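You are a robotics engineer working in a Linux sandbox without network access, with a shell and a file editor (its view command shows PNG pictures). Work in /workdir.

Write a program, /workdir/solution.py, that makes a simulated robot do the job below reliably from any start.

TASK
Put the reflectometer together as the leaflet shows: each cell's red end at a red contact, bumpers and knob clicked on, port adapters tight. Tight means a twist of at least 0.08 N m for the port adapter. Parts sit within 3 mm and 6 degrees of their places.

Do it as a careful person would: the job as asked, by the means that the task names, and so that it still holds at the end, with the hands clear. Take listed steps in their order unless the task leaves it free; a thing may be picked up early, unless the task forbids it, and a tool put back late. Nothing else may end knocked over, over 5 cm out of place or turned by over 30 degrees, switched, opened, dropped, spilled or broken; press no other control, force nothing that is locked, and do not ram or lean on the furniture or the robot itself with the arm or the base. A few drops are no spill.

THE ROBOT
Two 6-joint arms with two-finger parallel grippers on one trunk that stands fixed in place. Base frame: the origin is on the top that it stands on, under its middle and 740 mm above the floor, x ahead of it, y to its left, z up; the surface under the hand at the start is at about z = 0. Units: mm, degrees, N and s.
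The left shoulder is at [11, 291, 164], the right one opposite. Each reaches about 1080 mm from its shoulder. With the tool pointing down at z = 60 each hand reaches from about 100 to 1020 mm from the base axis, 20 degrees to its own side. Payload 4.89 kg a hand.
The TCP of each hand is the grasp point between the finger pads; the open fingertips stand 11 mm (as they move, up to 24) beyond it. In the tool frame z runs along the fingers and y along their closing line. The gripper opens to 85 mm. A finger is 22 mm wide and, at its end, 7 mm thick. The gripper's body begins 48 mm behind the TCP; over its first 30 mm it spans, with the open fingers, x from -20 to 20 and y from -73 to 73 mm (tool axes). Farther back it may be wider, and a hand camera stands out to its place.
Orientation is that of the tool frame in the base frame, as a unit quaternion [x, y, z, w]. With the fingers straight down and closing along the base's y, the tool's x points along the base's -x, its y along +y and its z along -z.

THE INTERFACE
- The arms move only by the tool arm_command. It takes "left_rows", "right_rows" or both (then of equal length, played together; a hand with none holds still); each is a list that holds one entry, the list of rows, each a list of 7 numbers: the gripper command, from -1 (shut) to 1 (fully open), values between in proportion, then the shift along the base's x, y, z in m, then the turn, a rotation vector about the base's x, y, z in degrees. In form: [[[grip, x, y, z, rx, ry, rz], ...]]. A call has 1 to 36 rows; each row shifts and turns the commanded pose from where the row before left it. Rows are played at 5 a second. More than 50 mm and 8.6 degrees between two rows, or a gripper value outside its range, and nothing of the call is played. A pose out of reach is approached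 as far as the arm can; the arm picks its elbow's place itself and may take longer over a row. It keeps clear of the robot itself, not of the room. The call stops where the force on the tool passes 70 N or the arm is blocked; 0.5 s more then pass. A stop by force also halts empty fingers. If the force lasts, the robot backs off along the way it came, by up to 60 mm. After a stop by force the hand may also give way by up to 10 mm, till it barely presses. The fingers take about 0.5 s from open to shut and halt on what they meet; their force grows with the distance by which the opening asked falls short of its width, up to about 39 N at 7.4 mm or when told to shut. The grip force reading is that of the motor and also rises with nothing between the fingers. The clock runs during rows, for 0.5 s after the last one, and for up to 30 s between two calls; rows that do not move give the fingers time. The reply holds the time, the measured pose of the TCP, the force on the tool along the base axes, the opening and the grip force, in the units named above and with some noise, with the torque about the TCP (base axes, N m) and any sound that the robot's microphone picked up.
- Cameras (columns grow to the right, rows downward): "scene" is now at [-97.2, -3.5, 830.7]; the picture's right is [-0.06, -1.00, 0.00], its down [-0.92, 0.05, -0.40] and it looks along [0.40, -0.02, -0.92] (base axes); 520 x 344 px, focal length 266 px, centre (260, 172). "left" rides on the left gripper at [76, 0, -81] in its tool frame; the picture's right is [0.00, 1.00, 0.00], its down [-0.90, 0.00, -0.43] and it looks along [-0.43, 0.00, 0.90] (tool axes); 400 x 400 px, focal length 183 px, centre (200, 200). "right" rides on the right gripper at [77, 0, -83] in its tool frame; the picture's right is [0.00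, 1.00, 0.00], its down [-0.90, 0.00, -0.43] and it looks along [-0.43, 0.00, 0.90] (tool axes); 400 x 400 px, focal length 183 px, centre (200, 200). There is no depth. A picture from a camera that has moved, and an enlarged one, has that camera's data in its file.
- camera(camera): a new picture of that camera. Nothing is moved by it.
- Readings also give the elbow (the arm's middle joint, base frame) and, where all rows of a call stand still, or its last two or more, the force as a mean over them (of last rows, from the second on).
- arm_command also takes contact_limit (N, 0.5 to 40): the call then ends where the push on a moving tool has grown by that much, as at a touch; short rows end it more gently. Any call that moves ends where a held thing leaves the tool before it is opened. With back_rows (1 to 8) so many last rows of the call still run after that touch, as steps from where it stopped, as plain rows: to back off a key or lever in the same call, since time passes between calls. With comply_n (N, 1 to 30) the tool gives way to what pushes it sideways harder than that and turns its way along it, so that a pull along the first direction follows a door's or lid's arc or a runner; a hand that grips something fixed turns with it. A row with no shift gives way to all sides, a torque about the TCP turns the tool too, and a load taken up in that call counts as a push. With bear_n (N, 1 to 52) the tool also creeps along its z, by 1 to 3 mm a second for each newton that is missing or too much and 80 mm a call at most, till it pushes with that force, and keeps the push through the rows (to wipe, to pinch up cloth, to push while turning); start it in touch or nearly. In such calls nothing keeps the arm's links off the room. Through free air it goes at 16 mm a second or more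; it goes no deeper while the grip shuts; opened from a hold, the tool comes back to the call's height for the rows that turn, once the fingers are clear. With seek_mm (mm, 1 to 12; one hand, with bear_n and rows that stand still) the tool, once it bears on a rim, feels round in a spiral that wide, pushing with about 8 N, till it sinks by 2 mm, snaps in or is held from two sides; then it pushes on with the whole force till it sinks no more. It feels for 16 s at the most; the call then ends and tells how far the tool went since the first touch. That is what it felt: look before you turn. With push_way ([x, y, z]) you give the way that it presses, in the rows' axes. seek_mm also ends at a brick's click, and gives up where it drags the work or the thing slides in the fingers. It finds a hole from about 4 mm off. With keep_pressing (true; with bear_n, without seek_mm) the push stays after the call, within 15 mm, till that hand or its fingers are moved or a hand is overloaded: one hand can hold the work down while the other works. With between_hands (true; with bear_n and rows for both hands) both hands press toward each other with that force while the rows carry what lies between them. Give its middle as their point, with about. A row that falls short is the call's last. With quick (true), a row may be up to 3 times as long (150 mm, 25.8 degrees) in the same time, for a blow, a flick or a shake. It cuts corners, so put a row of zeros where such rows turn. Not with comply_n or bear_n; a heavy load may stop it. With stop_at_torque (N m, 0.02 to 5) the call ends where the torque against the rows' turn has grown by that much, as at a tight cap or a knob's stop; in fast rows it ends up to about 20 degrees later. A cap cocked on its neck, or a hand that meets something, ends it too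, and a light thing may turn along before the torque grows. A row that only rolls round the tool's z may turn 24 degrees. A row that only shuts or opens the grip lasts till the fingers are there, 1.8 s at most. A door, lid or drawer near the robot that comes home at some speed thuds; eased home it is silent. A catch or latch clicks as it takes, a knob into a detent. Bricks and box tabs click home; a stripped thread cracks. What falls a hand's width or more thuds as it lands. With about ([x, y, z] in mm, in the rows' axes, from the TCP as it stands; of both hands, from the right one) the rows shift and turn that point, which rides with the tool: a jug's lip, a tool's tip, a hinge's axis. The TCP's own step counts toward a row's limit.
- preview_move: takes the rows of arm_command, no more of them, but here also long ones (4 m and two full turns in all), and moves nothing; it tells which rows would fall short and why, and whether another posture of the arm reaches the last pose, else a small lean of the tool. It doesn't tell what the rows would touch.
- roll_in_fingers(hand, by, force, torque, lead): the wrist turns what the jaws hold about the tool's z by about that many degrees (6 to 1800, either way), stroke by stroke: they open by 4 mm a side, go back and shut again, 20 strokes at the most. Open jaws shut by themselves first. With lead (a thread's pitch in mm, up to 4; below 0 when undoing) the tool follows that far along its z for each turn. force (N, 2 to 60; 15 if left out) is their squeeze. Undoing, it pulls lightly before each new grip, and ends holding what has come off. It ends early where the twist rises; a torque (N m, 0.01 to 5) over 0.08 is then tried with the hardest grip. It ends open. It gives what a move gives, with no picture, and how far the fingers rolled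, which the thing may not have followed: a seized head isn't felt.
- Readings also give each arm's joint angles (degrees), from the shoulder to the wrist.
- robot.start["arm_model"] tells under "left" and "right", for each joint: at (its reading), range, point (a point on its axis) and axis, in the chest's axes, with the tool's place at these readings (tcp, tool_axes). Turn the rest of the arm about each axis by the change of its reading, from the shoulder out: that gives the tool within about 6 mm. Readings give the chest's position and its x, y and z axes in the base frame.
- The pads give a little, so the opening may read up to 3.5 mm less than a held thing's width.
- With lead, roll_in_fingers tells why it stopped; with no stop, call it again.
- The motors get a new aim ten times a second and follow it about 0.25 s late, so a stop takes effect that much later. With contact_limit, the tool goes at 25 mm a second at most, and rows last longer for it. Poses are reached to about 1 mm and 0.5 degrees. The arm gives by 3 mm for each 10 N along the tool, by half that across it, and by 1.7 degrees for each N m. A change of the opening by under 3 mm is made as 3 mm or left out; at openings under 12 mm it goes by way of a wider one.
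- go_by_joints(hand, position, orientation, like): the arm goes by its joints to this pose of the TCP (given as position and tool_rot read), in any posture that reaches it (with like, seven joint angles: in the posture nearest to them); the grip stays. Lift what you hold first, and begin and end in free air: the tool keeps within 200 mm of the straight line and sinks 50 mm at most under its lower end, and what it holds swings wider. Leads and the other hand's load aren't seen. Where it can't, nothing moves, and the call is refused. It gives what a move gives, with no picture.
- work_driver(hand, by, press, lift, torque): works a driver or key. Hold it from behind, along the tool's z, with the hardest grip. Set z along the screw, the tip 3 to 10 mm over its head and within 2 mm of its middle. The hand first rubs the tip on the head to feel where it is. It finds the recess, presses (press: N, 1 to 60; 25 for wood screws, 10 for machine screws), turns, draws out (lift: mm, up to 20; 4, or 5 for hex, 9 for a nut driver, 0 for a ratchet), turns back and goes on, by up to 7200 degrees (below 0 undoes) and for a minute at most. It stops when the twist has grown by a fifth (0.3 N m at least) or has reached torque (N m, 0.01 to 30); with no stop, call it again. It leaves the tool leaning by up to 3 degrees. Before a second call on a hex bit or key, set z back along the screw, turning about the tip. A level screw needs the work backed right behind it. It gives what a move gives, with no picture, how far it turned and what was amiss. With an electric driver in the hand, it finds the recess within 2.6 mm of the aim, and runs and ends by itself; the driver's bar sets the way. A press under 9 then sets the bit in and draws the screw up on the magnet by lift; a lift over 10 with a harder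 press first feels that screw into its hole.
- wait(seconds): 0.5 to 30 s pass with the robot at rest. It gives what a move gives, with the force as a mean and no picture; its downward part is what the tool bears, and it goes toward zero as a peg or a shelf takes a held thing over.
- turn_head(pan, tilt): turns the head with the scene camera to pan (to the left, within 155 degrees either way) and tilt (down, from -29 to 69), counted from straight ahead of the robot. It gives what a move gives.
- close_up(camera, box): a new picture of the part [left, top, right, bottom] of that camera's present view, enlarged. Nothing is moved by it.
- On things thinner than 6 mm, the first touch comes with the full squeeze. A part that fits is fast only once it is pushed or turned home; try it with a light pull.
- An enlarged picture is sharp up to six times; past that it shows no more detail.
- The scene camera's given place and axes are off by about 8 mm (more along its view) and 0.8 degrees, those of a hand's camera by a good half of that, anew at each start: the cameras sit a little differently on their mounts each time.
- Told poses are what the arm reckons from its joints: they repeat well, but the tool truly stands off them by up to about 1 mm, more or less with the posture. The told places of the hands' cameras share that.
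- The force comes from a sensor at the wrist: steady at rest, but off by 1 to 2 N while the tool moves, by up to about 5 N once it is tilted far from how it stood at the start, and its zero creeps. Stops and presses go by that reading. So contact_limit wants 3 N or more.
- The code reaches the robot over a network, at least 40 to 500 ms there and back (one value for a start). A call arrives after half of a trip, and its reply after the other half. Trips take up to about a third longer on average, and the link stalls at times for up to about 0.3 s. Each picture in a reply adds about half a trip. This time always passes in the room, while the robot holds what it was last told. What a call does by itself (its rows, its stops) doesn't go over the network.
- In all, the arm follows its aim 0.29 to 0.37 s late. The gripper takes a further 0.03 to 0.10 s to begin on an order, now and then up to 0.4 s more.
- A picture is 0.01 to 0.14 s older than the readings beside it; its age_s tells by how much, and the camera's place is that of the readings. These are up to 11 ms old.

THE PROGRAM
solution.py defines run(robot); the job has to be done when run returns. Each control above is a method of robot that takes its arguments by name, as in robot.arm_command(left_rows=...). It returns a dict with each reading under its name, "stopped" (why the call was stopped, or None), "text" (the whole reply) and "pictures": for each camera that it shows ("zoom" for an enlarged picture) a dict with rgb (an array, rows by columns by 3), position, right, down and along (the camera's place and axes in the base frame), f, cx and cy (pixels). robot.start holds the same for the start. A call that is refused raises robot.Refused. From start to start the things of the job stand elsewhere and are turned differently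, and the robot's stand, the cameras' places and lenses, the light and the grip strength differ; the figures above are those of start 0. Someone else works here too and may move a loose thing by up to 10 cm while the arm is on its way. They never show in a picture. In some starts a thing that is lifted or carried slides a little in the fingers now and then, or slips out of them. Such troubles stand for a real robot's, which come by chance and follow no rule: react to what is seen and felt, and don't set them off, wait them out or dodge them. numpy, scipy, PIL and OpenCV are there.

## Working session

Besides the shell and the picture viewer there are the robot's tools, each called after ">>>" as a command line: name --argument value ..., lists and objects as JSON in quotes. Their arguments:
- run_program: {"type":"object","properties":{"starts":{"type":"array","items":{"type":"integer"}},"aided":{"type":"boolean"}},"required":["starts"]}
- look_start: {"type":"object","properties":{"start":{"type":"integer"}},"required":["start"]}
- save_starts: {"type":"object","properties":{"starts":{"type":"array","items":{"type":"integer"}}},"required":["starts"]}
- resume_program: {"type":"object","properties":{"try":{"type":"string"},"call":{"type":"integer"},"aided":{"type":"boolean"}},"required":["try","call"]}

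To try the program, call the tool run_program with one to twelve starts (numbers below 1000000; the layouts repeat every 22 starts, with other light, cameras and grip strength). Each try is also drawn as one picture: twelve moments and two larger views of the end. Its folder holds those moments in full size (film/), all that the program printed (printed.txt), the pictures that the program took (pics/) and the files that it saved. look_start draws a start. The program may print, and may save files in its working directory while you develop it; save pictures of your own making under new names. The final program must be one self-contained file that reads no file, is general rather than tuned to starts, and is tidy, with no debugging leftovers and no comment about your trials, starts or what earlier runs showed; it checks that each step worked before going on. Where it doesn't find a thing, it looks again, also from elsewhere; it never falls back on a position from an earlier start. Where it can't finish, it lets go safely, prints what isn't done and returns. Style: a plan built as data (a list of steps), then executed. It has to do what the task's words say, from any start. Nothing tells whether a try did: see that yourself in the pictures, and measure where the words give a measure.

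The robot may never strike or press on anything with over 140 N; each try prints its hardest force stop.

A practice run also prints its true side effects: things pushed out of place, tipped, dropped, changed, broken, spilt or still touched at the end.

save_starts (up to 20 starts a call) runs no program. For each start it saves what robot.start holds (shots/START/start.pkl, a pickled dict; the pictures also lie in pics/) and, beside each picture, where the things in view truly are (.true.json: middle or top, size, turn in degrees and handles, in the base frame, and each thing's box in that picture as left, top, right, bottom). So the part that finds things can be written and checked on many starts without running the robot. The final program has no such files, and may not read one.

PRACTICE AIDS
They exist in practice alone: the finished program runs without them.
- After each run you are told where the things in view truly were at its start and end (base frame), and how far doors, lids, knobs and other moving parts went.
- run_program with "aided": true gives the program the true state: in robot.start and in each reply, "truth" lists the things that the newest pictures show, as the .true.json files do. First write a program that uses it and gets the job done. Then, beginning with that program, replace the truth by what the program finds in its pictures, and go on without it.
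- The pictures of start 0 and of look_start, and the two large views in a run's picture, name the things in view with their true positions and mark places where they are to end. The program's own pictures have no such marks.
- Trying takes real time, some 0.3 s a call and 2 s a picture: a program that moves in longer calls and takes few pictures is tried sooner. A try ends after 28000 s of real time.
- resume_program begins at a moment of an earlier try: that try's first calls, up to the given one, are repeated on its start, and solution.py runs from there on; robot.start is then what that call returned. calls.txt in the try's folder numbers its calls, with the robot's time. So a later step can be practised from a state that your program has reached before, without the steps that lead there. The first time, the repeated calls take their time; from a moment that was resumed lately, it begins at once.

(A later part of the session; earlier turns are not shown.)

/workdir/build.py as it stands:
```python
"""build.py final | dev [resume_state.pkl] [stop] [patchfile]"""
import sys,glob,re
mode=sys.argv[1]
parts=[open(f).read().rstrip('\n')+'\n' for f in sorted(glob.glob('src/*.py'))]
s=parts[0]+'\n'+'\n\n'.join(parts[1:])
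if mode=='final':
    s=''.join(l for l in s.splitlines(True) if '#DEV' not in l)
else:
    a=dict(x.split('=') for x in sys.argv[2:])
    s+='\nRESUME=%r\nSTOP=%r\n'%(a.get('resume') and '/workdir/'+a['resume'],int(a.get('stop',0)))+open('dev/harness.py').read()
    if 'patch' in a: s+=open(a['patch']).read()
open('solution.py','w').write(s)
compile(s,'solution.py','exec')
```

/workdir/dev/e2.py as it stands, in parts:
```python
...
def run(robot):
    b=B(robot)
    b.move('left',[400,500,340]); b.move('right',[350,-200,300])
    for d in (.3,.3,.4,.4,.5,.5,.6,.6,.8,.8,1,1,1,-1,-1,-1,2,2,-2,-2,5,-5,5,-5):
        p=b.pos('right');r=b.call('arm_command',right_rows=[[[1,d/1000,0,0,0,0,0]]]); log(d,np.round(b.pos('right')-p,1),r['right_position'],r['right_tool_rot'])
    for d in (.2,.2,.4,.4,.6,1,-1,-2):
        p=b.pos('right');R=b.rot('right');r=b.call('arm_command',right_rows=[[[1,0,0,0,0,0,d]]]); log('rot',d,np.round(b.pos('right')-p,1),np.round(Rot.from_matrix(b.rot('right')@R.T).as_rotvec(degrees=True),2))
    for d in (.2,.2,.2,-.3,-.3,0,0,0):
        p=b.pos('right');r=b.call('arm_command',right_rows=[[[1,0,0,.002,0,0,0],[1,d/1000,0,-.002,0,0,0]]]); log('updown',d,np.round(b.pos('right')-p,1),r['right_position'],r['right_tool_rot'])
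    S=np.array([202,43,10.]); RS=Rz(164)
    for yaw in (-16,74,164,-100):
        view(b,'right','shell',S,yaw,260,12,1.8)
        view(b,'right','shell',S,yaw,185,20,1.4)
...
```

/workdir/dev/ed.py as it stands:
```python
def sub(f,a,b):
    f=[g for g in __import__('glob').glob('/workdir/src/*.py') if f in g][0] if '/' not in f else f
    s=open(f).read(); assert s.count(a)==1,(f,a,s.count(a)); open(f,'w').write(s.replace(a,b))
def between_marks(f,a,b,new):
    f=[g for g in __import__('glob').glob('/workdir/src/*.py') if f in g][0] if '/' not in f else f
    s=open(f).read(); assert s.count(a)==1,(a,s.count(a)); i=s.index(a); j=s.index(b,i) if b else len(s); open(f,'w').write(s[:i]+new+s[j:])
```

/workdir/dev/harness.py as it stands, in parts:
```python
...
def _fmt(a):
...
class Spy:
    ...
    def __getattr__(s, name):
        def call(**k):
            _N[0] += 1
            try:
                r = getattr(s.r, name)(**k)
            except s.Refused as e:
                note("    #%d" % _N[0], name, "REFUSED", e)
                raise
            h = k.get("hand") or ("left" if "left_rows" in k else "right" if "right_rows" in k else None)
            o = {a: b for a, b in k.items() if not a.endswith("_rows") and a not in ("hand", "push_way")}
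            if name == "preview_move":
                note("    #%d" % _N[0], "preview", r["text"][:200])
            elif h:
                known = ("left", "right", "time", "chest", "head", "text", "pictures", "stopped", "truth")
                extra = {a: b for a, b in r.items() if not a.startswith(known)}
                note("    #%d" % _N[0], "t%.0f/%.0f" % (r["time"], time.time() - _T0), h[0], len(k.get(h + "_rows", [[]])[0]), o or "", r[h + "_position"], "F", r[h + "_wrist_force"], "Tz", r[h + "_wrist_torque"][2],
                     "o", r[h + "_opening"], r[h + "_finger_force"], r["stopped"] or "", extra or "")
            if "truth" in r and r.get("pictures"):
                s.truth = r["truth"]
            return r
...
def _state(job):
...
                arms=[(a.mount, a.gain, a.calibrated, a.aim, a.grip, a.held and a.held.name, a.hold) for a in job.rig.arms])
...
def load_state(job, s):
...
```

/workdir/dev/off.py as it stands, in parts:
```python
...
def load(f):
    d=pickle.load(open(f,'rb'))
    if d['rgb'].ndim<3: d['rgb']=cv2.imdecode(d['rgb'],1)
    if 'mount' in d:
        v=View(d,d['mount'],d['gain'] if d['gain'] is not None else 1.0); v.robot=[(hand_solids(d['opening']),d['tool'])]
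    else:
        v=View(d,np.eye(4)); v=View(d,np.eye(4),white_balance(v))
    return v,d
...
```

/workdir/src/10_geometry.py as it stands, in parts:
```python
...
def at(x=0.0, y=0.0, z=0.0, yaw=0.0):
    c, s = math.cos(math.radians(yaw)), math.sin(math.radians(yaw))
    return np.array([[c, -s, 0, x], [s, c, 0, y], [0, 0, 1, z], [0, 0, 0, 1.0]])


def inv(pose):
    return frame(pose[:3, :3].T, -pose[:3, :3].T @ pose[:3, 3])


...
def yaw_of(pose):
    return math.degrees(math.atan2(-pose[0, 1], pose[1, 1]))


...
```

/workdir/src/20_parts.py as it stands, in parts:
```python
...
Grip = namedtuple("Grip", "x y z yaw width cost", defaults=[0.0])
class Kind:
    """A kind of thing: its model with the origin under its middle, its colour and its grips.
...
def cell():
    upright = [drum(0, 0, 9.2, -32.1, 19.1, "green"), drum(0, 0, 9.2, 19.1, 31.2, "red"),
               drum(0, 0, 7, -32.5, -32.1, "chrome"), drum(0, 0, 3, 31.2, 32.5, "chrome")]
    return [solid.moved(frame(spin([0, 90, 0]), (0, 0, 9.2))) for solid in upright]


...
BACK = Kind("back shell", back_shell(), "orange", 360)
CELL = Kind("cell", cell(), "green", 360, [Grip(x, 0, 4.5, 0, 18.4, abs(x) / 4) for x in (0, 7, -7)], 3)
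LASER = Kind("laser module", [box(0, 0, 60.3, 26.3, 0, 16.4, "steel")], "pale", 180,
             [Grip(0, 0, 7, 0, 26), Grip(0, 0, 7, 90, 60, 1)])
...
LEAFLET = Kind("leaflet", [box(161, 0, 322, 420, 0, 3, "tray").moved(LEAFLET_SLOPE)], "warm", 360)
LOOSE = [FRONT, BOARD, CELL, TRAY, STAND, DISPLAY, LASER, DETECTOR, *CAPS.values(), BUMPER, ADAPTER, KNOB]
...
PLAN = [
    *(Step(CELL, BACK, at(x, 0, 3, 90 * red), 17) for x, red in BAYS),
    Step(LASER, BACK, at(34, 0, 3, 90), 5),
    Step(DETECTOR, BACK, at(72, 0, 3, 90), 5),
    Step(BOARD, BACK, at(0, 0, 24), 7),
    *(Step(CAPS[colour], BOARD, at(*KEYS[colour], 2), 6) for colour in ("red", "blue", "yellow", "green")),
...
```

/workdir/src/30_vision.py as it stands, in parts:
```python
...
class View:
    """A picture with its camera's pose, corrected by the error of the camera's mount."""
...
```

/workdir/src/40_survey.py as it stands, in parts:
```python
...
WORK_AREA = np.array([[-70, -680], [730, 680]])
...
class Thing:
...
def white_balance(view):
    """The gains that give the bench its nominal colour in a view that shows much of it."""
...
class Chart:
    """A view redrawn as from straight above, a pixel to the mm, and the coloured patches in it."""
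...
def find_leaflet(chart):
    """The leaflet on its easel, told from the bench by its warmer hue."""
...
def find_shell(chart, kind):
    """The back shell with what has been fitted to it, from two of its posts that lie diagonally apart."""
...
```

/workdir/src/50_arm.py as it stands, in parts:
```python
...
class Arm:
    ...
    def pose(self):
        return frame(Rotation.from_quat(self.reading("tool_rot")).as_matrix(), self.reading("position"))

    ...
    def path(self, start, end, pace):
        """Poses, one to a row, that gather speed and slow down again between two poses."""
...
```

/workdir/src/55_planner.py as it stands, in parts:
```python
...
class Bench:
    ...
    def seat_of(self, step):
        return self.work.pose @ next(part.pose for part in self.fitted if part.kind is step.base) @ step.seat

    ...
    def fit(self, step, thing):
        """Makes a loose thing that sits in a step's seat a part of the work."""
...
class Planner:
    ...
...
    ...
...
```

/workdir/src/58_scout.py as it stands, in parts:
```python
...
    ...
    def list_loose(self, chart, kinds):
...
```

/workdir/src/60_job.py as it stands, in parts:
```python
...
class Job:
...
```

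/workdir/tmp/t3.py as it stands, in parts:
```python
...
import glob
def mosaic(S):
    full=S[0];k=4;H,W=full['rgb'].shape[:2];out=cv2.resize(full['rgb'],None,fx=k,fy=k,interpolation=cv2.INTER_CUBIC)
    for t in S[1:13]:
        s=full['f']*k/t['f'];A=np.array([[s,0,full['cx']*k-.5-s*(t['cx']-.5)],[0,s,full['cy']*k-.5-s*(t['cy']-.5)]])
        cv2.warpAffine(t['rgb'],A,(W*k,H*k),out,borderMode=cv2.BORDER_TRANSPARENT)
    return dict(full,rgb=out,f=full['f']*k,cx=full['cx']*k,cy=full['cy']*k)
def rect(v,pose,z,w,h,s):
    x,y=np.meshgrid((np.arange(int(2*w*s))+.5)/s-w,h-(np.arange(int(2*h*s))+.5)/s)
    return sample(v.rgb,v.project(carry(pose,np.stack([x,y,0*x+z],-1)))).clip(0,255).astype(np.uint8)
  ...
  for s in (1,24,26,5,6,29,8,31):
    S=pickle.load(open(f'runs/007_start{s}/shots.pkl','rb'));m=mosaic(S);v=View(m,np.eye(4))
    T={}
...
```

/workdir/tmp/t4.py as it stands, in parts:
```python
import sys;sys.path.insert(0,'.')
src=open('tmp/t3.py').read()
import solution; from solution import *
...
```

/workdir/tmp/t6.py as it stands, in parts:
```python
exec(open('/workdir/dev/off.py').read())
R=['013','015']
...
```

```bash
                    + self.effort(arm, tool), arm, tool) for arm in self.rig.arms if not arm.held for tool in tools]
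        for _, arm, tool in cheapest(options)[:12]:
            if self.allows(arm, self.backed_off(tool), tool):
                return arm, tool
        raise Setback("neither hand can get there")

    def deliveries(self, arm, kind, hold, width, places):
        """The costs and poses of those places that an arm can bring a part to, the best first."""
        points, options = self.bench.near(places[0], kind), []
        for place in places:
            tool = place @ inv(hold)
            cost = self.strain(arm, tool, width + 4, points)
            if cost < np.inf:
                cost += self.strain(arm, self.hover(tool, kind, hold), width, ())
            options.append((cost + (self.effort(arm, tool) if arm.held else abs(arm.posture(tool)[3]) / 150), place))
        return cheapest(options)

    def picks(self, thing, step, detour=14.0, leans=(0, 15, 25, 35, 45)):
        """The ways to take a thing, the best first. The detour is the cost of setting it down on the way."""
        kind, points, picks = thing.kind, self.bench.near(thing.pose, thing.kind, thing), []
        seats, slack = self.bench.seats_of(step), 2 if thing.seen_close else 8
        for lean, direct in itertools.product(leans, (True, False)):
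            toll = lean / 3 + 10 * bool(lean) + (0 if direct else detour)
            if direct and lean and (not kind.period or lean > 35) or min([999, *(p.cost for p in picks)]) < toll:
                continue
            for arm, grip in itertools.product(self.rig.arms, kind.grips):
                onward = None if direct else [(0,)]
                for turn in range(0, 360, 180 if kind.period else 15):
                    grasp = grasp_pose(kind, grip, turn, lean, direct)
                    tool = thing.pose @ grasp
                    cost = self.strain(arm, tool, grip.width + 8, points, slack)
                    if cost == np.inf:
                        continue
                    if onward is None or direct and kind.period:
                        with self.bench.without(thing):
                            onward = self.deliveries(arm, kind, inv(grasp), grip.width, seats)
                    cost += self.strain(arm, self.backed_off(tool), grip.width + 8, points[points[:, 2] > 40], slack)
                    if onward and cost < np.inf:
                        cost += max(0, onward[0][0] - 12) + onward[0][0] / 4 + toll + grip.cost + self.effort(arm, tool)
                        picks.append(Pick(arm, grip, grasp, lean, direct, cost))
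        return sorted(picks, key=lambda pick: pick.cost)

    def lookout(self, arm, tool, thing):
        """A pose near a tool pose at a thing from which the camera sees that as nearly from above as it can."""
        above, points = self.backed_off(tool), self.bench.obstacles(above=40)
        lifted = shifted(above, UP * max(0, thing.kind.radius - 60))
        across = (thing.pose - lifted @ arm.camera)[:3, 3] * [1, 1, 0]
        across += lifted[:3, 0] * [1, 1, 0] * max(0, thing.kind.radius - 40) * 0.8
        for share in (0.9, 0.6, 0.3):
            tool = shifted(lifted, share * across)
            if self.room(arm, tool) > 32 and gap(hand_boxes(70), tool, points) > 10:
                return tool
        return above

    def clearing(self, arm, step):
        """The costs and poses of free places where an arm can set its load down to be taken again."""
        kind, held, points = arm.held, arm.load.pose, self.bench.obstacles()[::3]
        low, spots, options = points[points[:, 2] < 150, :2], [], []
        for spot in itertools.product(range(130, 470, 20), range(-400, 401, 20)):
            feet = min(norm(spot - each.shoulder[:2]) for each in self.rig.arms)
            if feet > 280 and norm(spot - arm.shoulder[:2]) < 680:
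                free = norm(low - spot, axis=1).min() - kind.size[1] / 2
                spots.append((max(0, 60 - free) + norm(held[:2, 3] - spot) / 40 + abs(spot[1]) / 60, spot))
        chosen = []
        for cost, spot in sorted(spots):
            if len(chosen) < 16 and all(norm(np.subtract(spot, other)) > 30 for other in chosen):
                chosen.append(spot)
                close, turns = points[norm(points[:, :2] - spot, axis=1) < 260], []
                for turn in range(-180, 180, 20):
                    place = at(*spot, 0, yaw_of(held) + turn)
                    free = min(gap(kind.bounds, place, close), 35)
                    strain = self.strain(arm, place @ inv(arm.hold), arm.width + 10, close) if free > 6 else np.inf
                    turns.append((cost / 2 + strain + abs(turn) / 60 + (35 - free) / 2, place))
                options += cheapest(turns)[:4:3]
        weighed = []
        for cost, place in cheapest(options):
            if all(cost < best for best, _ in weighed):
                with arm.as_if_empty():
                    onward = self.picks(Thing(kind, place, True), step, np.inf, [0])
                weighed.append((cost + (max(0, onward[0].cost - 8) if onward else 60), place))
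        return cheapest(weighed)
EOF
cat > src/58_scout.py <<'EOF'
# --------------------------------------------------------------------------- looking

class Scout:
    """Keeps the bench's list of things true, with the cameras of the head and of the hands."""

    def __init__(self, rig, bench, planner):
        self.rig, self.bench, self.planner, self.phantoms = rig, bench, planner, []

    def list_loose(self, chart, kinds):
        """Adds what a chart shows of the things that are missing, and stands those on a holder on its floor."""
        bench, known = self.bench, len(self.bench.loose)
        for kind in kinds:
            if bench.missing(kind) > 0:
                found = [thing for thing in find_loose(chart, kind, bench.things) if sum(
                    other.kind is kind and norm((other.pose - thing.pose)[:2, 3]) < 15 for other in self.phantoms) < 2]
                bench.loose += found[:bench.missing(kind)]
        for thing, holder in itertools.product(bench.loose[known:], bench.loose):
            if holder.kind in (TRAY, STAND) and thing.kind.radius < 40:
                floor = holder.kind.solids[0].points.max(0)
                if np.all(abs((inv(holder.pose) @ thing.pose)[:2, 3]) < floor[:2]):
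                    sight = chart.view.eye - thing.pose[:3, 3]
                    thing.pose = shifted(thing.pose, sight * (floor[2] - thing.pose[2, 3]) / sight[2])

    def survey(self):
        """Finds everything anew with the head's camera, the arms out of its way."""
        rig, bench = self.rig, self.bench
        for arm in sorted(rig.arms, key=lambda each: each.aim[2, 3]):
            self.planner.park(arm)
        rig.call("turn_head", pan=0, tilt=64)
        view = rig.overview()
        chart, kind = Chart(view, WORK_AREA), bench.work.kind if bench.work else BACK
        leaflet, shell = bench.leaflet.pose if bench.leaflet else find_leaflet(chart), find_shell(chart, kind)
        note("survey", leaflet, shell)  #DEV
        if leaflet is None or shell is None:
            raise Setback("the leaflet and the back shell were not both found")
        bench.leaflet, bench.work = Thing(LEAFLET, leaflet), Thing(kind, at(*shell[:2, 3], 0, yaw_of(shell)))
        if not all(arm.calibrated for arm in rig.arms):
            for arm in reversed(rig.arms):
                self.calibrate(arm)
            rig.mount = inv(view.told) @ bench.work.pose @ inv(shell) @ view.pose
            view.set_mount(rig.mount)
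            chart = Chart(view, WORK_AREA)
            bench.leaflet.pose = next(pose for pose in (find_leaflet(chart), leaflet) if pose is not None)
        bench.loose = []
        self.list_loose(chart, LOOSE)
        note("missing", [(k.name, bench.missing(k)) for k in LOOSE if bench.missing(k)])  #DEV

    def calibrate(self, arm):
        """Finds how a hand's camera sits on its mount, by looking at the back shell from three sides."""
        work, views, poses = self.bench.work, [], []
        arm.mount = np.eye(4)
        heading = arm.posture(shifted(DOWN, work.pose[:3, 3]))[0]
        for roll, height in ((-105, 130), (0, 180), (105, 130)):
            tool = at(*work.pose[:2, 3], height, heading + roll * arm.side) @ at(x=30) @ DOWN
            self.planner.travel(arm, max((shifted(tool, [x, 0, 0]) for x in (0, 25, 50, 75)),
                                         key=lambda each: min(self.planner.room(arm, each), 35)))
            views.append(arm.look(work.cloud, 20))
            pose, _ = sweep(views[-1], work.kind.solids, poses[-1] if poses else work.pose, (), 40, 3, 18)
            pose, merit = confirm(views[-1], work.kind, pose, (), True)
            note("calibration view", pose, merit)  #DEV
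            if merit < 0.4:
                raise Setback(f"the {arm.name} camera did not find the back shell")
            poses.append(pose)
        system = np.vstack([np.c_[-view.pose[:3, :3], np.eye(3)[:, :2]] for view in views])
        *shift, x, y = np.linalg.lstsq(system, np.concatenate([pose[:3, 3] for pose in poses]), rcond=None)[0]
        for view in views:
            view.set_mount(at(*shift))
        pose = at(x, y, 0, yaw_of(poses[1]))
        for reach in (3.0, 1.5):
            pose, support, _, mount = fit(views, work.kind.solids, pose, reach=reach, mount_freedom=(5, 5, 5, 1, 1, 1))
        note("calibrated", arm.name, pose, support, mount[:3, 3], spin_of(mount))  #DEV
        if support < 0.6:
            raise Setback(f"the {arm.name} camera's views of the back shell disagree")
        work.pose, work.seen_close, arm.mount, arm.calibrated = pose, True, mount, True

    def look_round(self, point, kinds):
        """Looks straight down on the bench round a point with a hand's camera."""
        tools = [at(point[0] + back, point[1], 210, yaw) @ at(x=30) @ DOWN
                 for yaw in range(0, 360, 30) for back in ([-60] if point[0] > 400 else [0, 90][:1 + (point[0] < 250)])]
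        arm, tool = self.planner.easiest(tools, 85, self.bench.obstacles(above=100))
        arm.set_opening(85)
        self.planner.travel(arm, tool)
        view = arm.look([(point[0] + x, point[1] + y, 0) for x, y in corners_of(130, 130)])
        self.list_loose(Chart(view, np.add(point[:2], [[-220], [220]])), kinds)

    def search(self, kind, point=None):
        """Looks for a kind of part until one is known: round a point, with the head, then all over with the hands."""
        everywhere = [(x, y * way) for x, way in ((150, 1), (400, -1)) for y in range(-480, 481, 240)]
        looks = [functools.partial(self.look_round, point, [kind])] * (point is not None) + [self.survey]
        for look in looks + [functools.partial(self.look_round, spot, [kind]) for spot in everywhere]:
            if any(thing.kind is kind for thing in self.bench.loose):
                return
            with contextlib.suppress(Setback):
                look()
        if not any(thing.kind is kind for thing in self.bench.loose):
            self.phantoms = []
            raise Setback(f"no {kind.name} was found")

    def sight(self, arm, thing):
        """Measures a loose thing with a hand's camera, and gives the view."""
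        kind, others = thing.kind, self.bench.bodies(thing)
        view = arm.look(thing.cloud, 16)
        pose, _ = sweep(view, kind.solids, thing.pose, others, 14, kind.period and 5, 12 * kind.large)
        pose, merit = confirm(view, kind, pose, others, kind.large or kind is CELL)
        note("sighted", kind.name, pose, merit, "off", (pose - thing.pose)[:3, 3]); show(view, kind.solids, pose, others)  #DEV
        if merit < 0.4:
            self.bench.loose.remove(thing)
            self.phantoms.append(thing)
            raise Lost(f"the {kind.name} is not where it was seen", thing.pose[:3, 3])
        thing.pose, thing.seen_close = pose, True
        return view

    def sight_again(self, arm, thing, first):
        """Checks from a second side that a thing still lies where a first view showed it, and finds its height."""
        kind, others = thing.kind, self.bench.bodies(thing)
        view = arm.look(thing.cloud, 8)
        tilt = 4 if kind in (CELL, BOARD, FRONT) or tilt_of(thing.pose) > 1 else 0
        pose = fit([first, view], kind.solids, thing.pose, others, kind.freedom((3, 3, 4), (tilt, tilt, 3)), 4).pose
        support = fit([view], kind.solids, pose, others, kind.freedom((0.3, 0.3, 0), (0, 0, 0.3)), 1.5).support
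        note("again", kind.name, pose, support, "off", (pose - thing.pose)[:3, 3]); show(view, kind.solids, pose, others)  #DEV
        if support < 0.3:
            raise Setback(f"the {kind.name} has moved")
        if not kind.large and tilt_of(pose) < 4:
            pose = at(*carry(pose, UP * 9) - UP * 9, yaw_of(pose))
        if pose[2, 3] < 2.5:
            sight = first.eye - pose[:3, 3]
            pose = at(*pose[:3, 3] - sight * pose[2, 3] / sight[2], yaw_of(pose))
        thing.pose = pose

    def find_work(self, arm):
        """Measures where the work stands; if it has been moved, finds it again."""
        work = self.bench.work
        view, others = arm.look(work.cloud, 5), self.bench.bodies(work) + ([arm.load.body] if arm.held else [])
        pose, _ = sweep(view, work.kind.solids, work.pose, others, 6 if work.seen_close else 16, 2)
        result = fit([view], work.kind.solids, at(*pose[:2, 3], 0, yaw_of(pose)), others, (5, 5, 0.3, 0.1, 0.1, 3))
        note("work", result.pose, result.support, result.edges); show(view, work.kind.solids, result.pose, others)  #DEV
        if result.support < 0.38:
            self.survey()
            raise Setback("the work was not where it had been")
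        work.pose, work.seen_close = at(*result.pose[:3, 3], yaw_of(result.pose)), True

    def find_hold(self, arm):
        """Measures how the part sits in the fingers."""
        pads = at(z=tip_reach(arm.width) - 6)
        solids, others = [solid.moved(inv(pads) @ arm.hold) for solid in arm.held.solids], self.bench.bodies()
        view, pose = arm.look(arm.load.cloud, 10), arm.pose @ pads
        twist = 1.0 if arm.held.period else 0.0
        best = fit([view], solids, pose, others, (0.4, 1, 0.6, 0.5 * twist, 2 * twist, twist))
        note("in hand", arm.held.name, best.support, best.edges, (inv(pose) @ best.pose)[:3, 3], spin_of(inv(pose) @ best.pose)); show(view, solids, best.pose, others)  #DEV
        if best.support < 0.62:
            coarse, freedom = view.shrunk(float(view.scale(pose[:3, 3])) / 1.2), (4, 1, 6, 1, 8, twist)
            starts = [pose @ frame(spin([0, pitch, 0]), (0, 0, slide))
                      for pitch in (0, 8, -8, 18, -18) for slide in (0, 6, -6)]
            rough = sorted((fit([coarse], solids, start, others, freedom, 5) for start in starts),
                           key=lambda each: -each.support)
            slid = max((fit([view], solids, each.pose, others, freedom) for each in rough[:3]),
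                       key=lambda each: each.support)
            note("slid?", slid.support, slid.edges, (inv(pose) @ slid.pose)[:3, 3], spin_of(inv(pose) @ slid.pose)); show(view, solids, slid.pose, others)  #DEV
            best = slid if slid.support > max(best.support + 0.12, 0.45) else best
        if best.support > 0.3:
            arm.hold = inv(arm.pose) @ best.pose @ inv(pads) @ arm.hold

    def is_seated(self, arm, step, thing):
        """Whether a thing that should lie in a step's seat is seen to do so."""
        self.find_work(arm)
        kind, others = thing.kind, self.bench.bodies(thing)
        view = arm.look(thing.cloud, 8)
        seat = min(self.bench.seats_of(step), key=lambda each: norm(spin_of(each @ inv(thing.pose)))) @ at(z=step.rest)
        result = fit([view], kind.solids, seat, others, kind.freedom((2, 2, 0.2), (0.6, 0.6, 3)), 2.5)
        aside, _, angle = self.bench.misfit(step, result.pose)
        note("inspect", kind.name, inv(seat) @ result.pose, result.support, result.edges, "likeness", likeness(view, kind.solids, result.pose, others)); show(view, kind.solids, result.pose, others)  #DEV
        seated = result.support > 0.35 and likeness(view, kind.solids, result.pose, others) > 0.5 and aside < 2.6 and angle < 3
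        if seated:
            thing.pose = result.pose
        return seated
EOF
cat > src/60_job.py <<'EOF'
# --------------------------------------------------------------------------- the job

ATTEMPTS = 14
# Where a part that rests on the rim of its seat is tried next, in mm along the tool's x and y.
TRIAL_OFFSETS = [(0, 0), (0, 0), (0.9, 0), (-0.9, 0), (0, 0.9), (0, -0.9), (1.8, 0), (-1.8, 0)]
# The arm ignores very small steps, so exact poses are always approached along these offsets.
RUN_UP = [(4, -4, 8), (2, -2, 8), (0, 0, 6), (0, 0, 3), (0, 0, 1.5), (0, 0, 0), (0, 0, 0)]
TIGHT = 0.14


class Job:
    """Carries out the steps of the plan."""

    def __init__(self, robot):
        self.rig = Rig(robot)
        self.bench = Bench(self.rig.arms)
        self.planner = Planner(self.rig, self.bench)
        self.scout = Scout(self.rig, self.bench, self.planner)

    # ---- taking a part and letting it go

    def take(self, thing, step, detour):
        """Looks at a thing from close by and picks it up; gives the pick that was used."""
        planner, view, looked_from = self.planner, None, None
        thing.tries += 1
        for _ in range(12):
            picks = planner.picks(thing, step, detour)
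            if not picks:
                break
            pick = picks[0]
            arm, tool = pick.arm, thing.pose @ pick.grasp
            note("pick", thing.kind.name, thing.pose, arm.name, pick.grip, pick.lean, pick.direct, pick.cost, arm.posture(tool), "room", planner.room(arm, tool))  #DEV
            arm.set_opening(pick.grip.width + 9)
            lookout = [planner.lookout(arm, tool, thing)] * (looked_from is not arm)
            if not planner.allows(arm, *lookout, planner.backed_off(tool), tool):
                continue
            if lookout:
                planner.travel(arm, *lookout)
                view, looked_from = self.scout.sight(arm, thing), arm
                continue
            planner.failures.append((arm, tool))
            planner.travel(arm, planner.backed_off(tool))
            self.scout.sight_again(arm, thing, view)
            self.close_on(thing, pick)
            planner.failures.pop()
            return pick
        raise Setback(f"no hand can get at the {thing.kind.name}")

    def close_on(self, thing, pick):
        arm, tool = pick.arm, thing.pose @ pick.grasp
        if not (arm.creep(tool @ at(z=-28), 5, 5) and arm.creep(tool, 3, 4)):
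            raise Setback(f"the fingers met something on their way down to the {thing.kind.name}")
        opening = arm.jaws(0)
        if not -4.5 < opening - pick.grip.width < 2:
            arm.jaws(max(opening, pick.grip.width) + 9)
            raise Setback(f"the fingers shut to {opening} mm on the {thing.kind.name}")
        self.bench.loose.remove(thing)
        short = (inv(arm.pose) @ tool)[:3, 3] * [1, 0, 1]
        arm.held, arm.hold, arm.width = thing.kind, at(*short) @ inv(pick.grasp), pick.grip.width

    def let_go(self, arm, spare=4.5):
        """Opens the fingers and lifts the hand; gives the thing that was left behind."""
        thing, arm.held = arm.load, None
        self.bench.loose.append(thing)
        arm.jaws(max(arm.width + spare, arm.reading("opening")))
        arm.go(self.planner.backed_off(arm.aim), pace=25)
        return thing

    def bring(self, arm, options):
        """The first of (cost, place) options that the robot agrees the arm can bring its load to."""
        for _, place in options[:10]:
            tool = place @ inv(arm.hold)
            if self.planner.allows(arm, self.planner.hover(tool, arm.held, arm.hold), tool):
                return place
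        raise Setback(f"the {arm.name} hand cannot bring the {arm.held.name} there")

    def hover_over(self, arm, place):
        self.planner.travel(arm, self.planner.hover(place @ inv(arm.hold), arm.held, arm.hold))

    def set_down(self, arm, step):
        """Puts what an arm holds on a free place, from where it can be taken better."""
        place = self.bring(arm, self.planner.clearing(arm, step))
        note("set down at", place)  #DEV
        self.hover_over(arm, place)
        self.scout.find_hold(arm)
        self.hover_over(arm, place)
        tool = place @ inv(arm.hold)
        if arm.creep(shifted(tool, UP * 5), 5, 5):
            arm.creep(shifted(tool, -UP * 3), 1.2, 3)
        if (arm.pose - tool)[2, 3] > 9:
            self.planner.failures.append((arm, tool))
            raise Setback(f"something is in the way where the {arm.held.name} was to be set down")
        self.let_go(arm, 8)

    # ---- putting a part in its seat

    def settle(self, arm, goal):
        """Brings the tool from above to a pose in free air as exactly as it goes; tells whether it got there."""
        trim = np.zeros(3)
        if not arm.creep(shifted(goal, RUN_UP[0]), 5, 5):
            return False
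        for _ in range(3):
            if not arm.play([shifted(goal, trim + offset) for offset in RUN_UP], contact_limit=5):
                return False
            miss = (goal - arm.pose)[:3, 3] * [1, 1, 0]
            note("trim", miss, spin_of(goal @ inv(arm.pose)))  #DEV
            if norm(miss) < 0.35:
                break
            trim += 0.8 * miss
        return True

    def line_up(self, arm, step, turn):
        """Holds the part over its seat and measures both; gives the tool's pose with the part seated."""
        bench, kind = self.bench, arm.held
        if kind is FRONT:
            aside = [bench.seat_of(step) @ at(x, y) for x, y in ((0, -130), (0, 130), (-150, 0), (150, 0))]
            ahead = (bench.seat_of(step) @ inv(arm.hold))[:3, 0]
            aside = cheapest((ahead @ place[:3, 3] / 20 + self.planner.strain(
                arm, self.planner.hover(place @ inv(arm.hold), kind, arm.hold), 30, ()) + 10 * (12 - self.planner.clearance(
                    arm, self.planner.hover(place @ inv(arm.hold), kind, arm.hold))), place) for place in aside)
            self.hover_over(arm, aside[0][1] if aside else bench.seat_of(step))
            self.scout.find_work(arm)
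        self.hover_over(arm, bench.seat_of(step) @ turn)
        if kind is not FRONT:
            self.scout.find_work(arm)
        self.scout.find_hold(arm)
        self.hover_over(arm, bench.seat_of(step) @ turn)
        return bench.seat_of(step) @ turn @ inv(arm.hold)

    def insert(self, arm, step):
        """Lowers the held part into its seat; tells whether it came to rest there, level and deep enough."""
        kind, bench = arm.held, self.bench
        options = self.planner.deliveries(arm, kind, arm.hold, arm.width, bench.seats_of(step))
        turn = inv(bench.seat_of(step)) @ self.bring(arm, options)
        for offset in TRIAL_OFFSETS:
            goal = self.line_up(arm, step, turn) @ at(*offset)
            if self.settle(arm, shifted(goal, UP * (step.depth + 2.5))):
                arm.creep(shifted(arm.aim, -UP * (step.depth + 6.5)), 1.2, 4)
            proud = (arm.pose - goal)[2, 3] - step.rest
            note("proud", proud, (arm.pose - goal)[:2, 3])  #DEV
            if proud < min(step.depth / 2, 2.4):
                if kind.period:
                    self.scout.find_hold(arm)
                note("misfit", np.array(bench.misfit(step, arm.load.pose)))  #DEV
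                if bench.misfit(step, arm.load.pose)[2] < (5 if kind is CELL else 2.5):
                    return True
        self.planner.failures.append((arm, goal))
        return False

    # ---- making a part fast

    def feel(self, step, thing):
        """Touches the top of a part in its seat with the shut fingertips; gives the arm and the seated tool's pose."""
        top = self.bench.seat_of(step) @ at(z=thing.kind.size[2] + tip_reach(0))
        arm, tool = self.planner.easiest([top @ at(yaw=yaw) @ DOWN for yaw in range(0, 360, 15)], 0,
                                         self.bench.near(thing.pose, thing.kind, thing))
        self.planner.travel(arm, self.planner.backed_off(tool))
        arm.jaws(0)
        if arm.creep(shifted(tool, UP * 6), 4, 4):
            arm.creep(shifted(tool, -UP * 4), 1.2, 4)
        note("felt", (arm.pose - tool)[:3, 3])  #DEV
        return arm, tool

    def click(self, step, thing):
        """Presses a part home."""
        arm, home = self.feel(step, thing)
        for force in (30, 42):
            if not -2.5 < (arm.pose - home)[2, 3] < step.rest + 2.5:
                break
            heard = arm.bear(force, 6).get("heard")
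            arm.play([shifted(home, UP * 5)] * 2)
            arm.creep(shifted(home, -UP * 4), 1.2, 4)
            note("pressed", heard, (arm.pose - home)[:3, 3])  #DEV
            if (arm.pose - home)[2, 3] < (2.0 if heard else 1.2 if force > 30 else -np.inf):
                return
        raise Setback(f"the {thing.kind.name} has not clicked on")

    def screw(self, step, thing):
        """Turns a part that sits on its thread until it is tight."""
        grip, seat = thing.kind.grips[0], self.bench.seat_of(step)
        tools = [shifted(seat, [*(thing.pose - seat)[:2, 3], step.rest]) @ grasp_pose(thing.kind, grip, yaw, 0, True)
                 for yaw in range(0, 360, 15)]
        arm, tool = self.planner.easiest(tools, grip.width + 9, self.bench.near(thing.pose, thing.kind, thing))
        arm.set_opening(grip.width + 9)
        self.planner.travel(arm, self.planner.backed_off(tool))
        if not (self.settle(arm, shifted(tool, UP * 18)) and arm.creep(shifted(arm.aim, -UP * 18), 3, 4)):
            raise Setback(f"the fingers met something on their way down to the {thing.kind.name}")
        for _ in range(3):
            reply = arm.yielding("roll_in_fingers", hand=arm.name, by=1080, force=20, torque=TIGHT, lead=1)
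            note("rolled", reply["text"][:300].replace("\n", " | "))  #DEV
            if "rose to the torque" in reply["text"]:
                arm, home = self.feel(step, thing)
                if abs((arm.pose - home)[2, 3]) < 1.8:
                    return
                break
        raise Setback(f"the {thing.kind.name} has not come tight")

    # ---- a whole step

    def attempt(self, step, last_known, detour, regrip):
        """Takes a step on from wherever its part is; tells whether the step is done."""
        bench, kind = self.bench, step.kind
        if not all(arm.calibrated for arm in self.rig.arms):
            self.scout.survey()
        arm = next((arm for arm in self.rig.arms if arm.held), None)
        if arm is None:
            self.scout.search(kind, last_known)
            thing = min((thing for thing in bench.loose if thing.kind is kind),
                        key=lambda each: (bench.misfit(step, each.pose)[0] > 4, each.tries // 2, not each.seen_close,
                                          norm((each.pose - bench.work.pose)[:2, 3])))
            if bench.misfit(step, thing.pose)[0] < 4:
                arm, tool = self.planner.easiest([at(*thing.pose[:2, 3], bench.ceiling + 26 + 60 * kind.large, yaw) @ DOWN
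                                                  for yaw in range(0, 360, 15)], 30, ())
                self.planner.travel(arm, tool)
                if self.finish(arm, step, thing):
                    return True
            pick = self.take(thing, step, detour)
            arm, regrip = pick.arm, not pick.direct
        if regrip or not self.insert(arm, step):
            self.set_down(arm, step)
            return False
        if step.finish == "screw":
            arm.yielding("roll_in_fingers", hand=arm.name, by=300, force=20, lead=1)
        return self.finish(arm, step, self.let_go(arm))

    def finish(self, arm, step, thing):
        if not self.scout.is_seated(arm, step, thing):
            return False
        if step.finish:
            getattr(self, step.finish)(step, thing)
        self.bench.fit(step, thing)
        return True

    def perform(self, step):
        """Tries a step until it is done, and tells whether it is."""
        last_known, troubles = None, 0
        self.planner.failures = []
        for count in range(ATTEMPTS):
            try:
                if self.attempt(step, last_known, 14 + 10 * count, troubles > 1):
                    return True
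                last_known, troubles = None, 0
            except Setback as setback:
                print(f"Trying again: {setback}.")
                note("SETBACK", setback)  #DEV
                last_known = setback.point if isinstance(setback, Lost) else None
                troubles = troubles + 1 if any(arm.held for arm in self.rig.arms) else 0
        return False

    def stand_clear(self, step):
        """Sets down whatever is still held and takes both hands away."""
        for arm in self.rig.arms:
            for _ in range(3):
                with contextlib.suppress(Setback):
                    if arm.held:
                        self.set_down(arm, step)
                    self.planner.park(arm)


def run(robot):
    robot = Spy(robot)  #DEV
    job, steps = Job(robot), list(PLAN)
    steps = steps[restore(job):]  #DEV
    while steps and job.perform(steps[0]):
        steps.pop(0)
        checkpoint(job, steps)  #DEV
    job.stand_clear((steps or PLAN)[0])
    print("Not fitted: " + ", ".join(step.kind.name for step in steps) if steps else "The reflectometer is together.")
EOF
cat > tmp/e3.py <<'EOF'
exec(open('dev/ed.py').read())
sub('00','import copy\n','import contextlib\nimport copy\n')
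sub('50','''        self.rest = self.pose_at([-160 * self.side, 430, 300, 0, 0, 0])
''','''        self.rest = self.pose_at([-160 * self.side, 430, 300, 0, 0, 0])
        self.resting_limbs = self.limbs(self.rest)
''')
sub('55','''    def deliveries(self, arm, kind, hold, width, places):
        """The costs and poses of those places that an arm can bring a part to, the best first."""
        points, options = self.bench.near(places[0], kind), []
''','''    def deliveries(self, arm, thing, hold, width, places):
        """The costs and poses of those places that an arm can bring a thing to, the best first."""
        kind, points, options = thing.kind, self.bench.near(places[0], thing.kind, thing), []
''')
sub('55','''                        with self.bench.without(thing):
                            onward = self.deliveries(arm, kind, inv(grasp), grip.width, seats)''','''                        onward = self.deliveries(arm, thing, inv(grasp), grip.width, seats)''')
sub('55','''                with arm.as_if_empty():
                    onward =''','''                onward =''')
sub('60','deliveries(arm, kind, arm.hold','deliveries(arm, arm.load, arm.hold')
f='dev/harness.py'
between_marks(f,'def _state(job)','def snap(','''def _state(job):
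    b = job.bench
    return dict(leaflet=b.leaflet and b.leaflet.pose, work=b.work and b.work.pose, loose=[(t.kind.name, t.pose, t.seen_close) for t in b.loose],
                fitted=[(t.kind.name, t.pose) for t in b.fitted], mount=job.rig.mount,
                arms=[(a.mount, a.gain, a.calibrated, a.aim, a.grip, a.held and a.held.name, a.hold) for a in job.rig.arms])
def checkpoint(job, steps):
    n = len(job.bench.fitted)
    note("=== step", n, steps and steps[0].kind.name, "call", _N[0], "cpu", time.process_time())
    pickle.dump(_state(job), open("state_%02d.pkl" % n, "wb"))
    if STOP and n > STOP:
        steps.clear()
def load_state(job, s):
    kinds, b = {k.name: k for k in LOOSE + [BACK]}, job.bench
    kinds["board stand"] = STAND
    b.leaflet = Thing(LEAFLET, s["leaflet"])
    b.fitted = [Thing(kinds[n], p) for n, p in s["fitted"]]
    b.work = Thing(Kind("work", [so.moved(p.pose) for p in b.fitted for so in p.kind.solids], "orange", 360), s["work"], True)
    b.loose = [Thing(kinds[n], p, c) for n, p, c in s["loose"]]
    job.rig.mount = s["mount"]
    for a, v in zip(job.rig.arms, s["arms"]):
        a.mount, a.gain, a.calibrated, a.aim, a.grip = v[:5]
        a.held, a.hold = v[5] and kinds[v[5]], v[6]
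def restore(job):
    _JOB.append(job)
    if not RESUME or job.rig.state["time"] < 5:
        return 0
    load_state(job, pickle.load(open(RESUME, "rb")))
    return len(job.bench.fitted) - 1
''')
EOF
python3 tmp/e3.py && python3 build.py dev && python3 -m pyflakes solution.py; python3 -c "
import pickle;s=pickle.load(open('shots/0/start.pkl','rb'));print(s.keys())"
```

```text
dict_keys(['stopped', 'text', 'time', 'left_position', 'left_tool_rot', 'left_wrist_force', 'left_wrist_torque', 'left_opening', 'left_finger_force', 'left_joint angles', 'left_elbow', 'right_position', 'right_tool_rot', 'right_wrist_force', 'right_wrist_torque', 'right_opening', 'right_finger_force', 'right_joint angles', 'right_elbow', 'chest position', 'chest axes', 'head pan, tilt', 'pictures', 'arm_model'])
python3.13: No module named pyflakes
```

```bash
cd /workdir && cat > tmp/t5.py <<'EOF'
exec(open('dev/off.py').read())
s3=open('tmp/t3.py').read()
exec(s3[s3.index('def mosaic'):s3.index('def rect')])
_note=note
def note(*a): pass
class Mock:
    class Refused(Exception): pass
    def __init__(s,n): s.start=pickle.load(open(f'shots/{n%22}/start.pkl','rb'))
for s in eval(sys.argv[1]):
    job=Job(Mock(s)); b=job.bench
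    f=f'tmp/survey_{s}.pkl'
    if not os.path.exists(f):
        S=pickle.load(open(f'runs/007_start{s}/shots.pkl','rb'));m=mosaic(S);v=View(m,np.eye(4));v=View(m,np.eye(4),white_balance(v))
        ch=Chart(v,WORK_AREA);b.leaflet=Thing(LEAFLET,find_leaflet(ch));sh=find_shell(ch,BACK);b.work=Thing(BACK,at(*sh[:2,3],0,yaw_of(sh)))
        job.scout.list_loose(ch,LOOSE); pickle.dump(_state(job),open(f,'wb'))
    load_state(job,pickle.load(open(f,'rb')))
    for a in job.rig.arms: a.aim=a.rest
    out=[];t0=time.time()
    for st in PLAN:
        c=[t for t in b.loose if t.kind is st.kind]
        if c:
            t=c[0];t.seen_close=True;P=job.planner.picks(t,st)
            if not P: out.append(st.kind.name[:6]+' NONE@%d,%d'%tuple(t.pose[:2,3]))
            elif P[0].cost>16 or P[0].lean or not P[0].direct:
                p=P[0];out.append('%s@%d,%d %s l%d %s c%.0f'%(st.kind.name[:6],*t.pose[:2,3],p.arm.name[0],p.lean,'D' if p.direct else 'I',p.cost))
                if not p.direct:
                    a=p.arm;b.loose.remove(t);a.held,a.hold,a.width,a.aim=t.kind,inv(p.grasp),p.grip.width,t.pose@p.grasp
                    job.rig.state[a.name+'_position']=a.aim[:3,3];job.rig.state[a.name+'_tool_rot']=Rotation.from_matrix(a.aim[:3,:3]).as_quat()
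                    C=job.planner.clearing(a,st);out[-1]+=' ->'+(_fmt(C[0][1])+'%.0f'%C[0][0] if C else 'NOWHERE');a.held=None;a.aim=a.rest;b.loose.append(t)
        else:
            t=Thing(st.kind,np.eye(4));b.loose.append(t)
        t.pose=b.seat_of(st);b.fit(st,t)
    print(s,'%.0fs'%(time.time()-t0),'; '.join(out),flush=True)
EOF
(python3 tmp/t5.py "[1,24,26,29]" & python3 tmp/t5.py "[31,5,6,8]"; wait) 2>&1 | tail -30
```

```text
31 11s cell@248,-428 r l15 D c21
1 13s front @203,444 l l45 I c43 -><350.00 400.00 0.00 y-126.78 t0.00>13
24 15s cell@282,-334 l l0 D c17; detect@310,-443 r l15 D c19; blue k@300,-494 r l15 I c31 -><410.00 -400.00 0.00 y135.00 t0.00>5; corner@460,4 r l0 D c40
5 13s detect@296,-366 r l15 D c20; jog kn@256,-429 r l15 I c32 -><330.00 -340.00 0.00 y45.00 t0.00>4
6 15s cell NONE@179,-442; port a@309,-446 r l15 I c31 -><390.00 -340.00 0.00 y145.30 t0.00>5
26 12s front @267,369 l l25 D c22
29 9s yellow@184,-431 r l35 I c41 -><210.00 -180.00 0.00 y135.00 t0.00>5
8 7s 
```

```bash
cd /workdir && python3 - <<'EOF'
exec(open('dev/ed.py').read())
sub('20','''CELL = Kind("cell", cell(), "green", 360, [Grip(x, 0, 4.5, 0, 18.4, abs(x) / 4) for x in (0, 7, -7)], 3)''','''CELL = Kind("cell", cell(), "green", 360,
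            [*(Grip(x, 0, 4.5, 0, 18.4, abs(x) / 4) for x in (0, 7, -7)), Grip(0, 0, 3, 90, 65, 4)], 3)''')
EOF
python3 tmp/t5.py "[6]"; python3 build.py dev
```

```text
6 13s cell@179,-442 r l35 I c49 -><130.00 -40.00 0.00 y-71.97 t0.00>5; port a@309,-446 r l15 I c31 -><390.00 -340.00 0.00 y145.30 t0.00>5
```

```bash
cd /workdir && python3 - <<'EOF'
exec(open('dev/ed.py').read())
sub('55','if feet > 280 and norm(spot - arm','if feet > 280 and norm(spot) > 190 and norm(spot - arm')
EOF
python3 build.py dev
```

```text
(no output)
```

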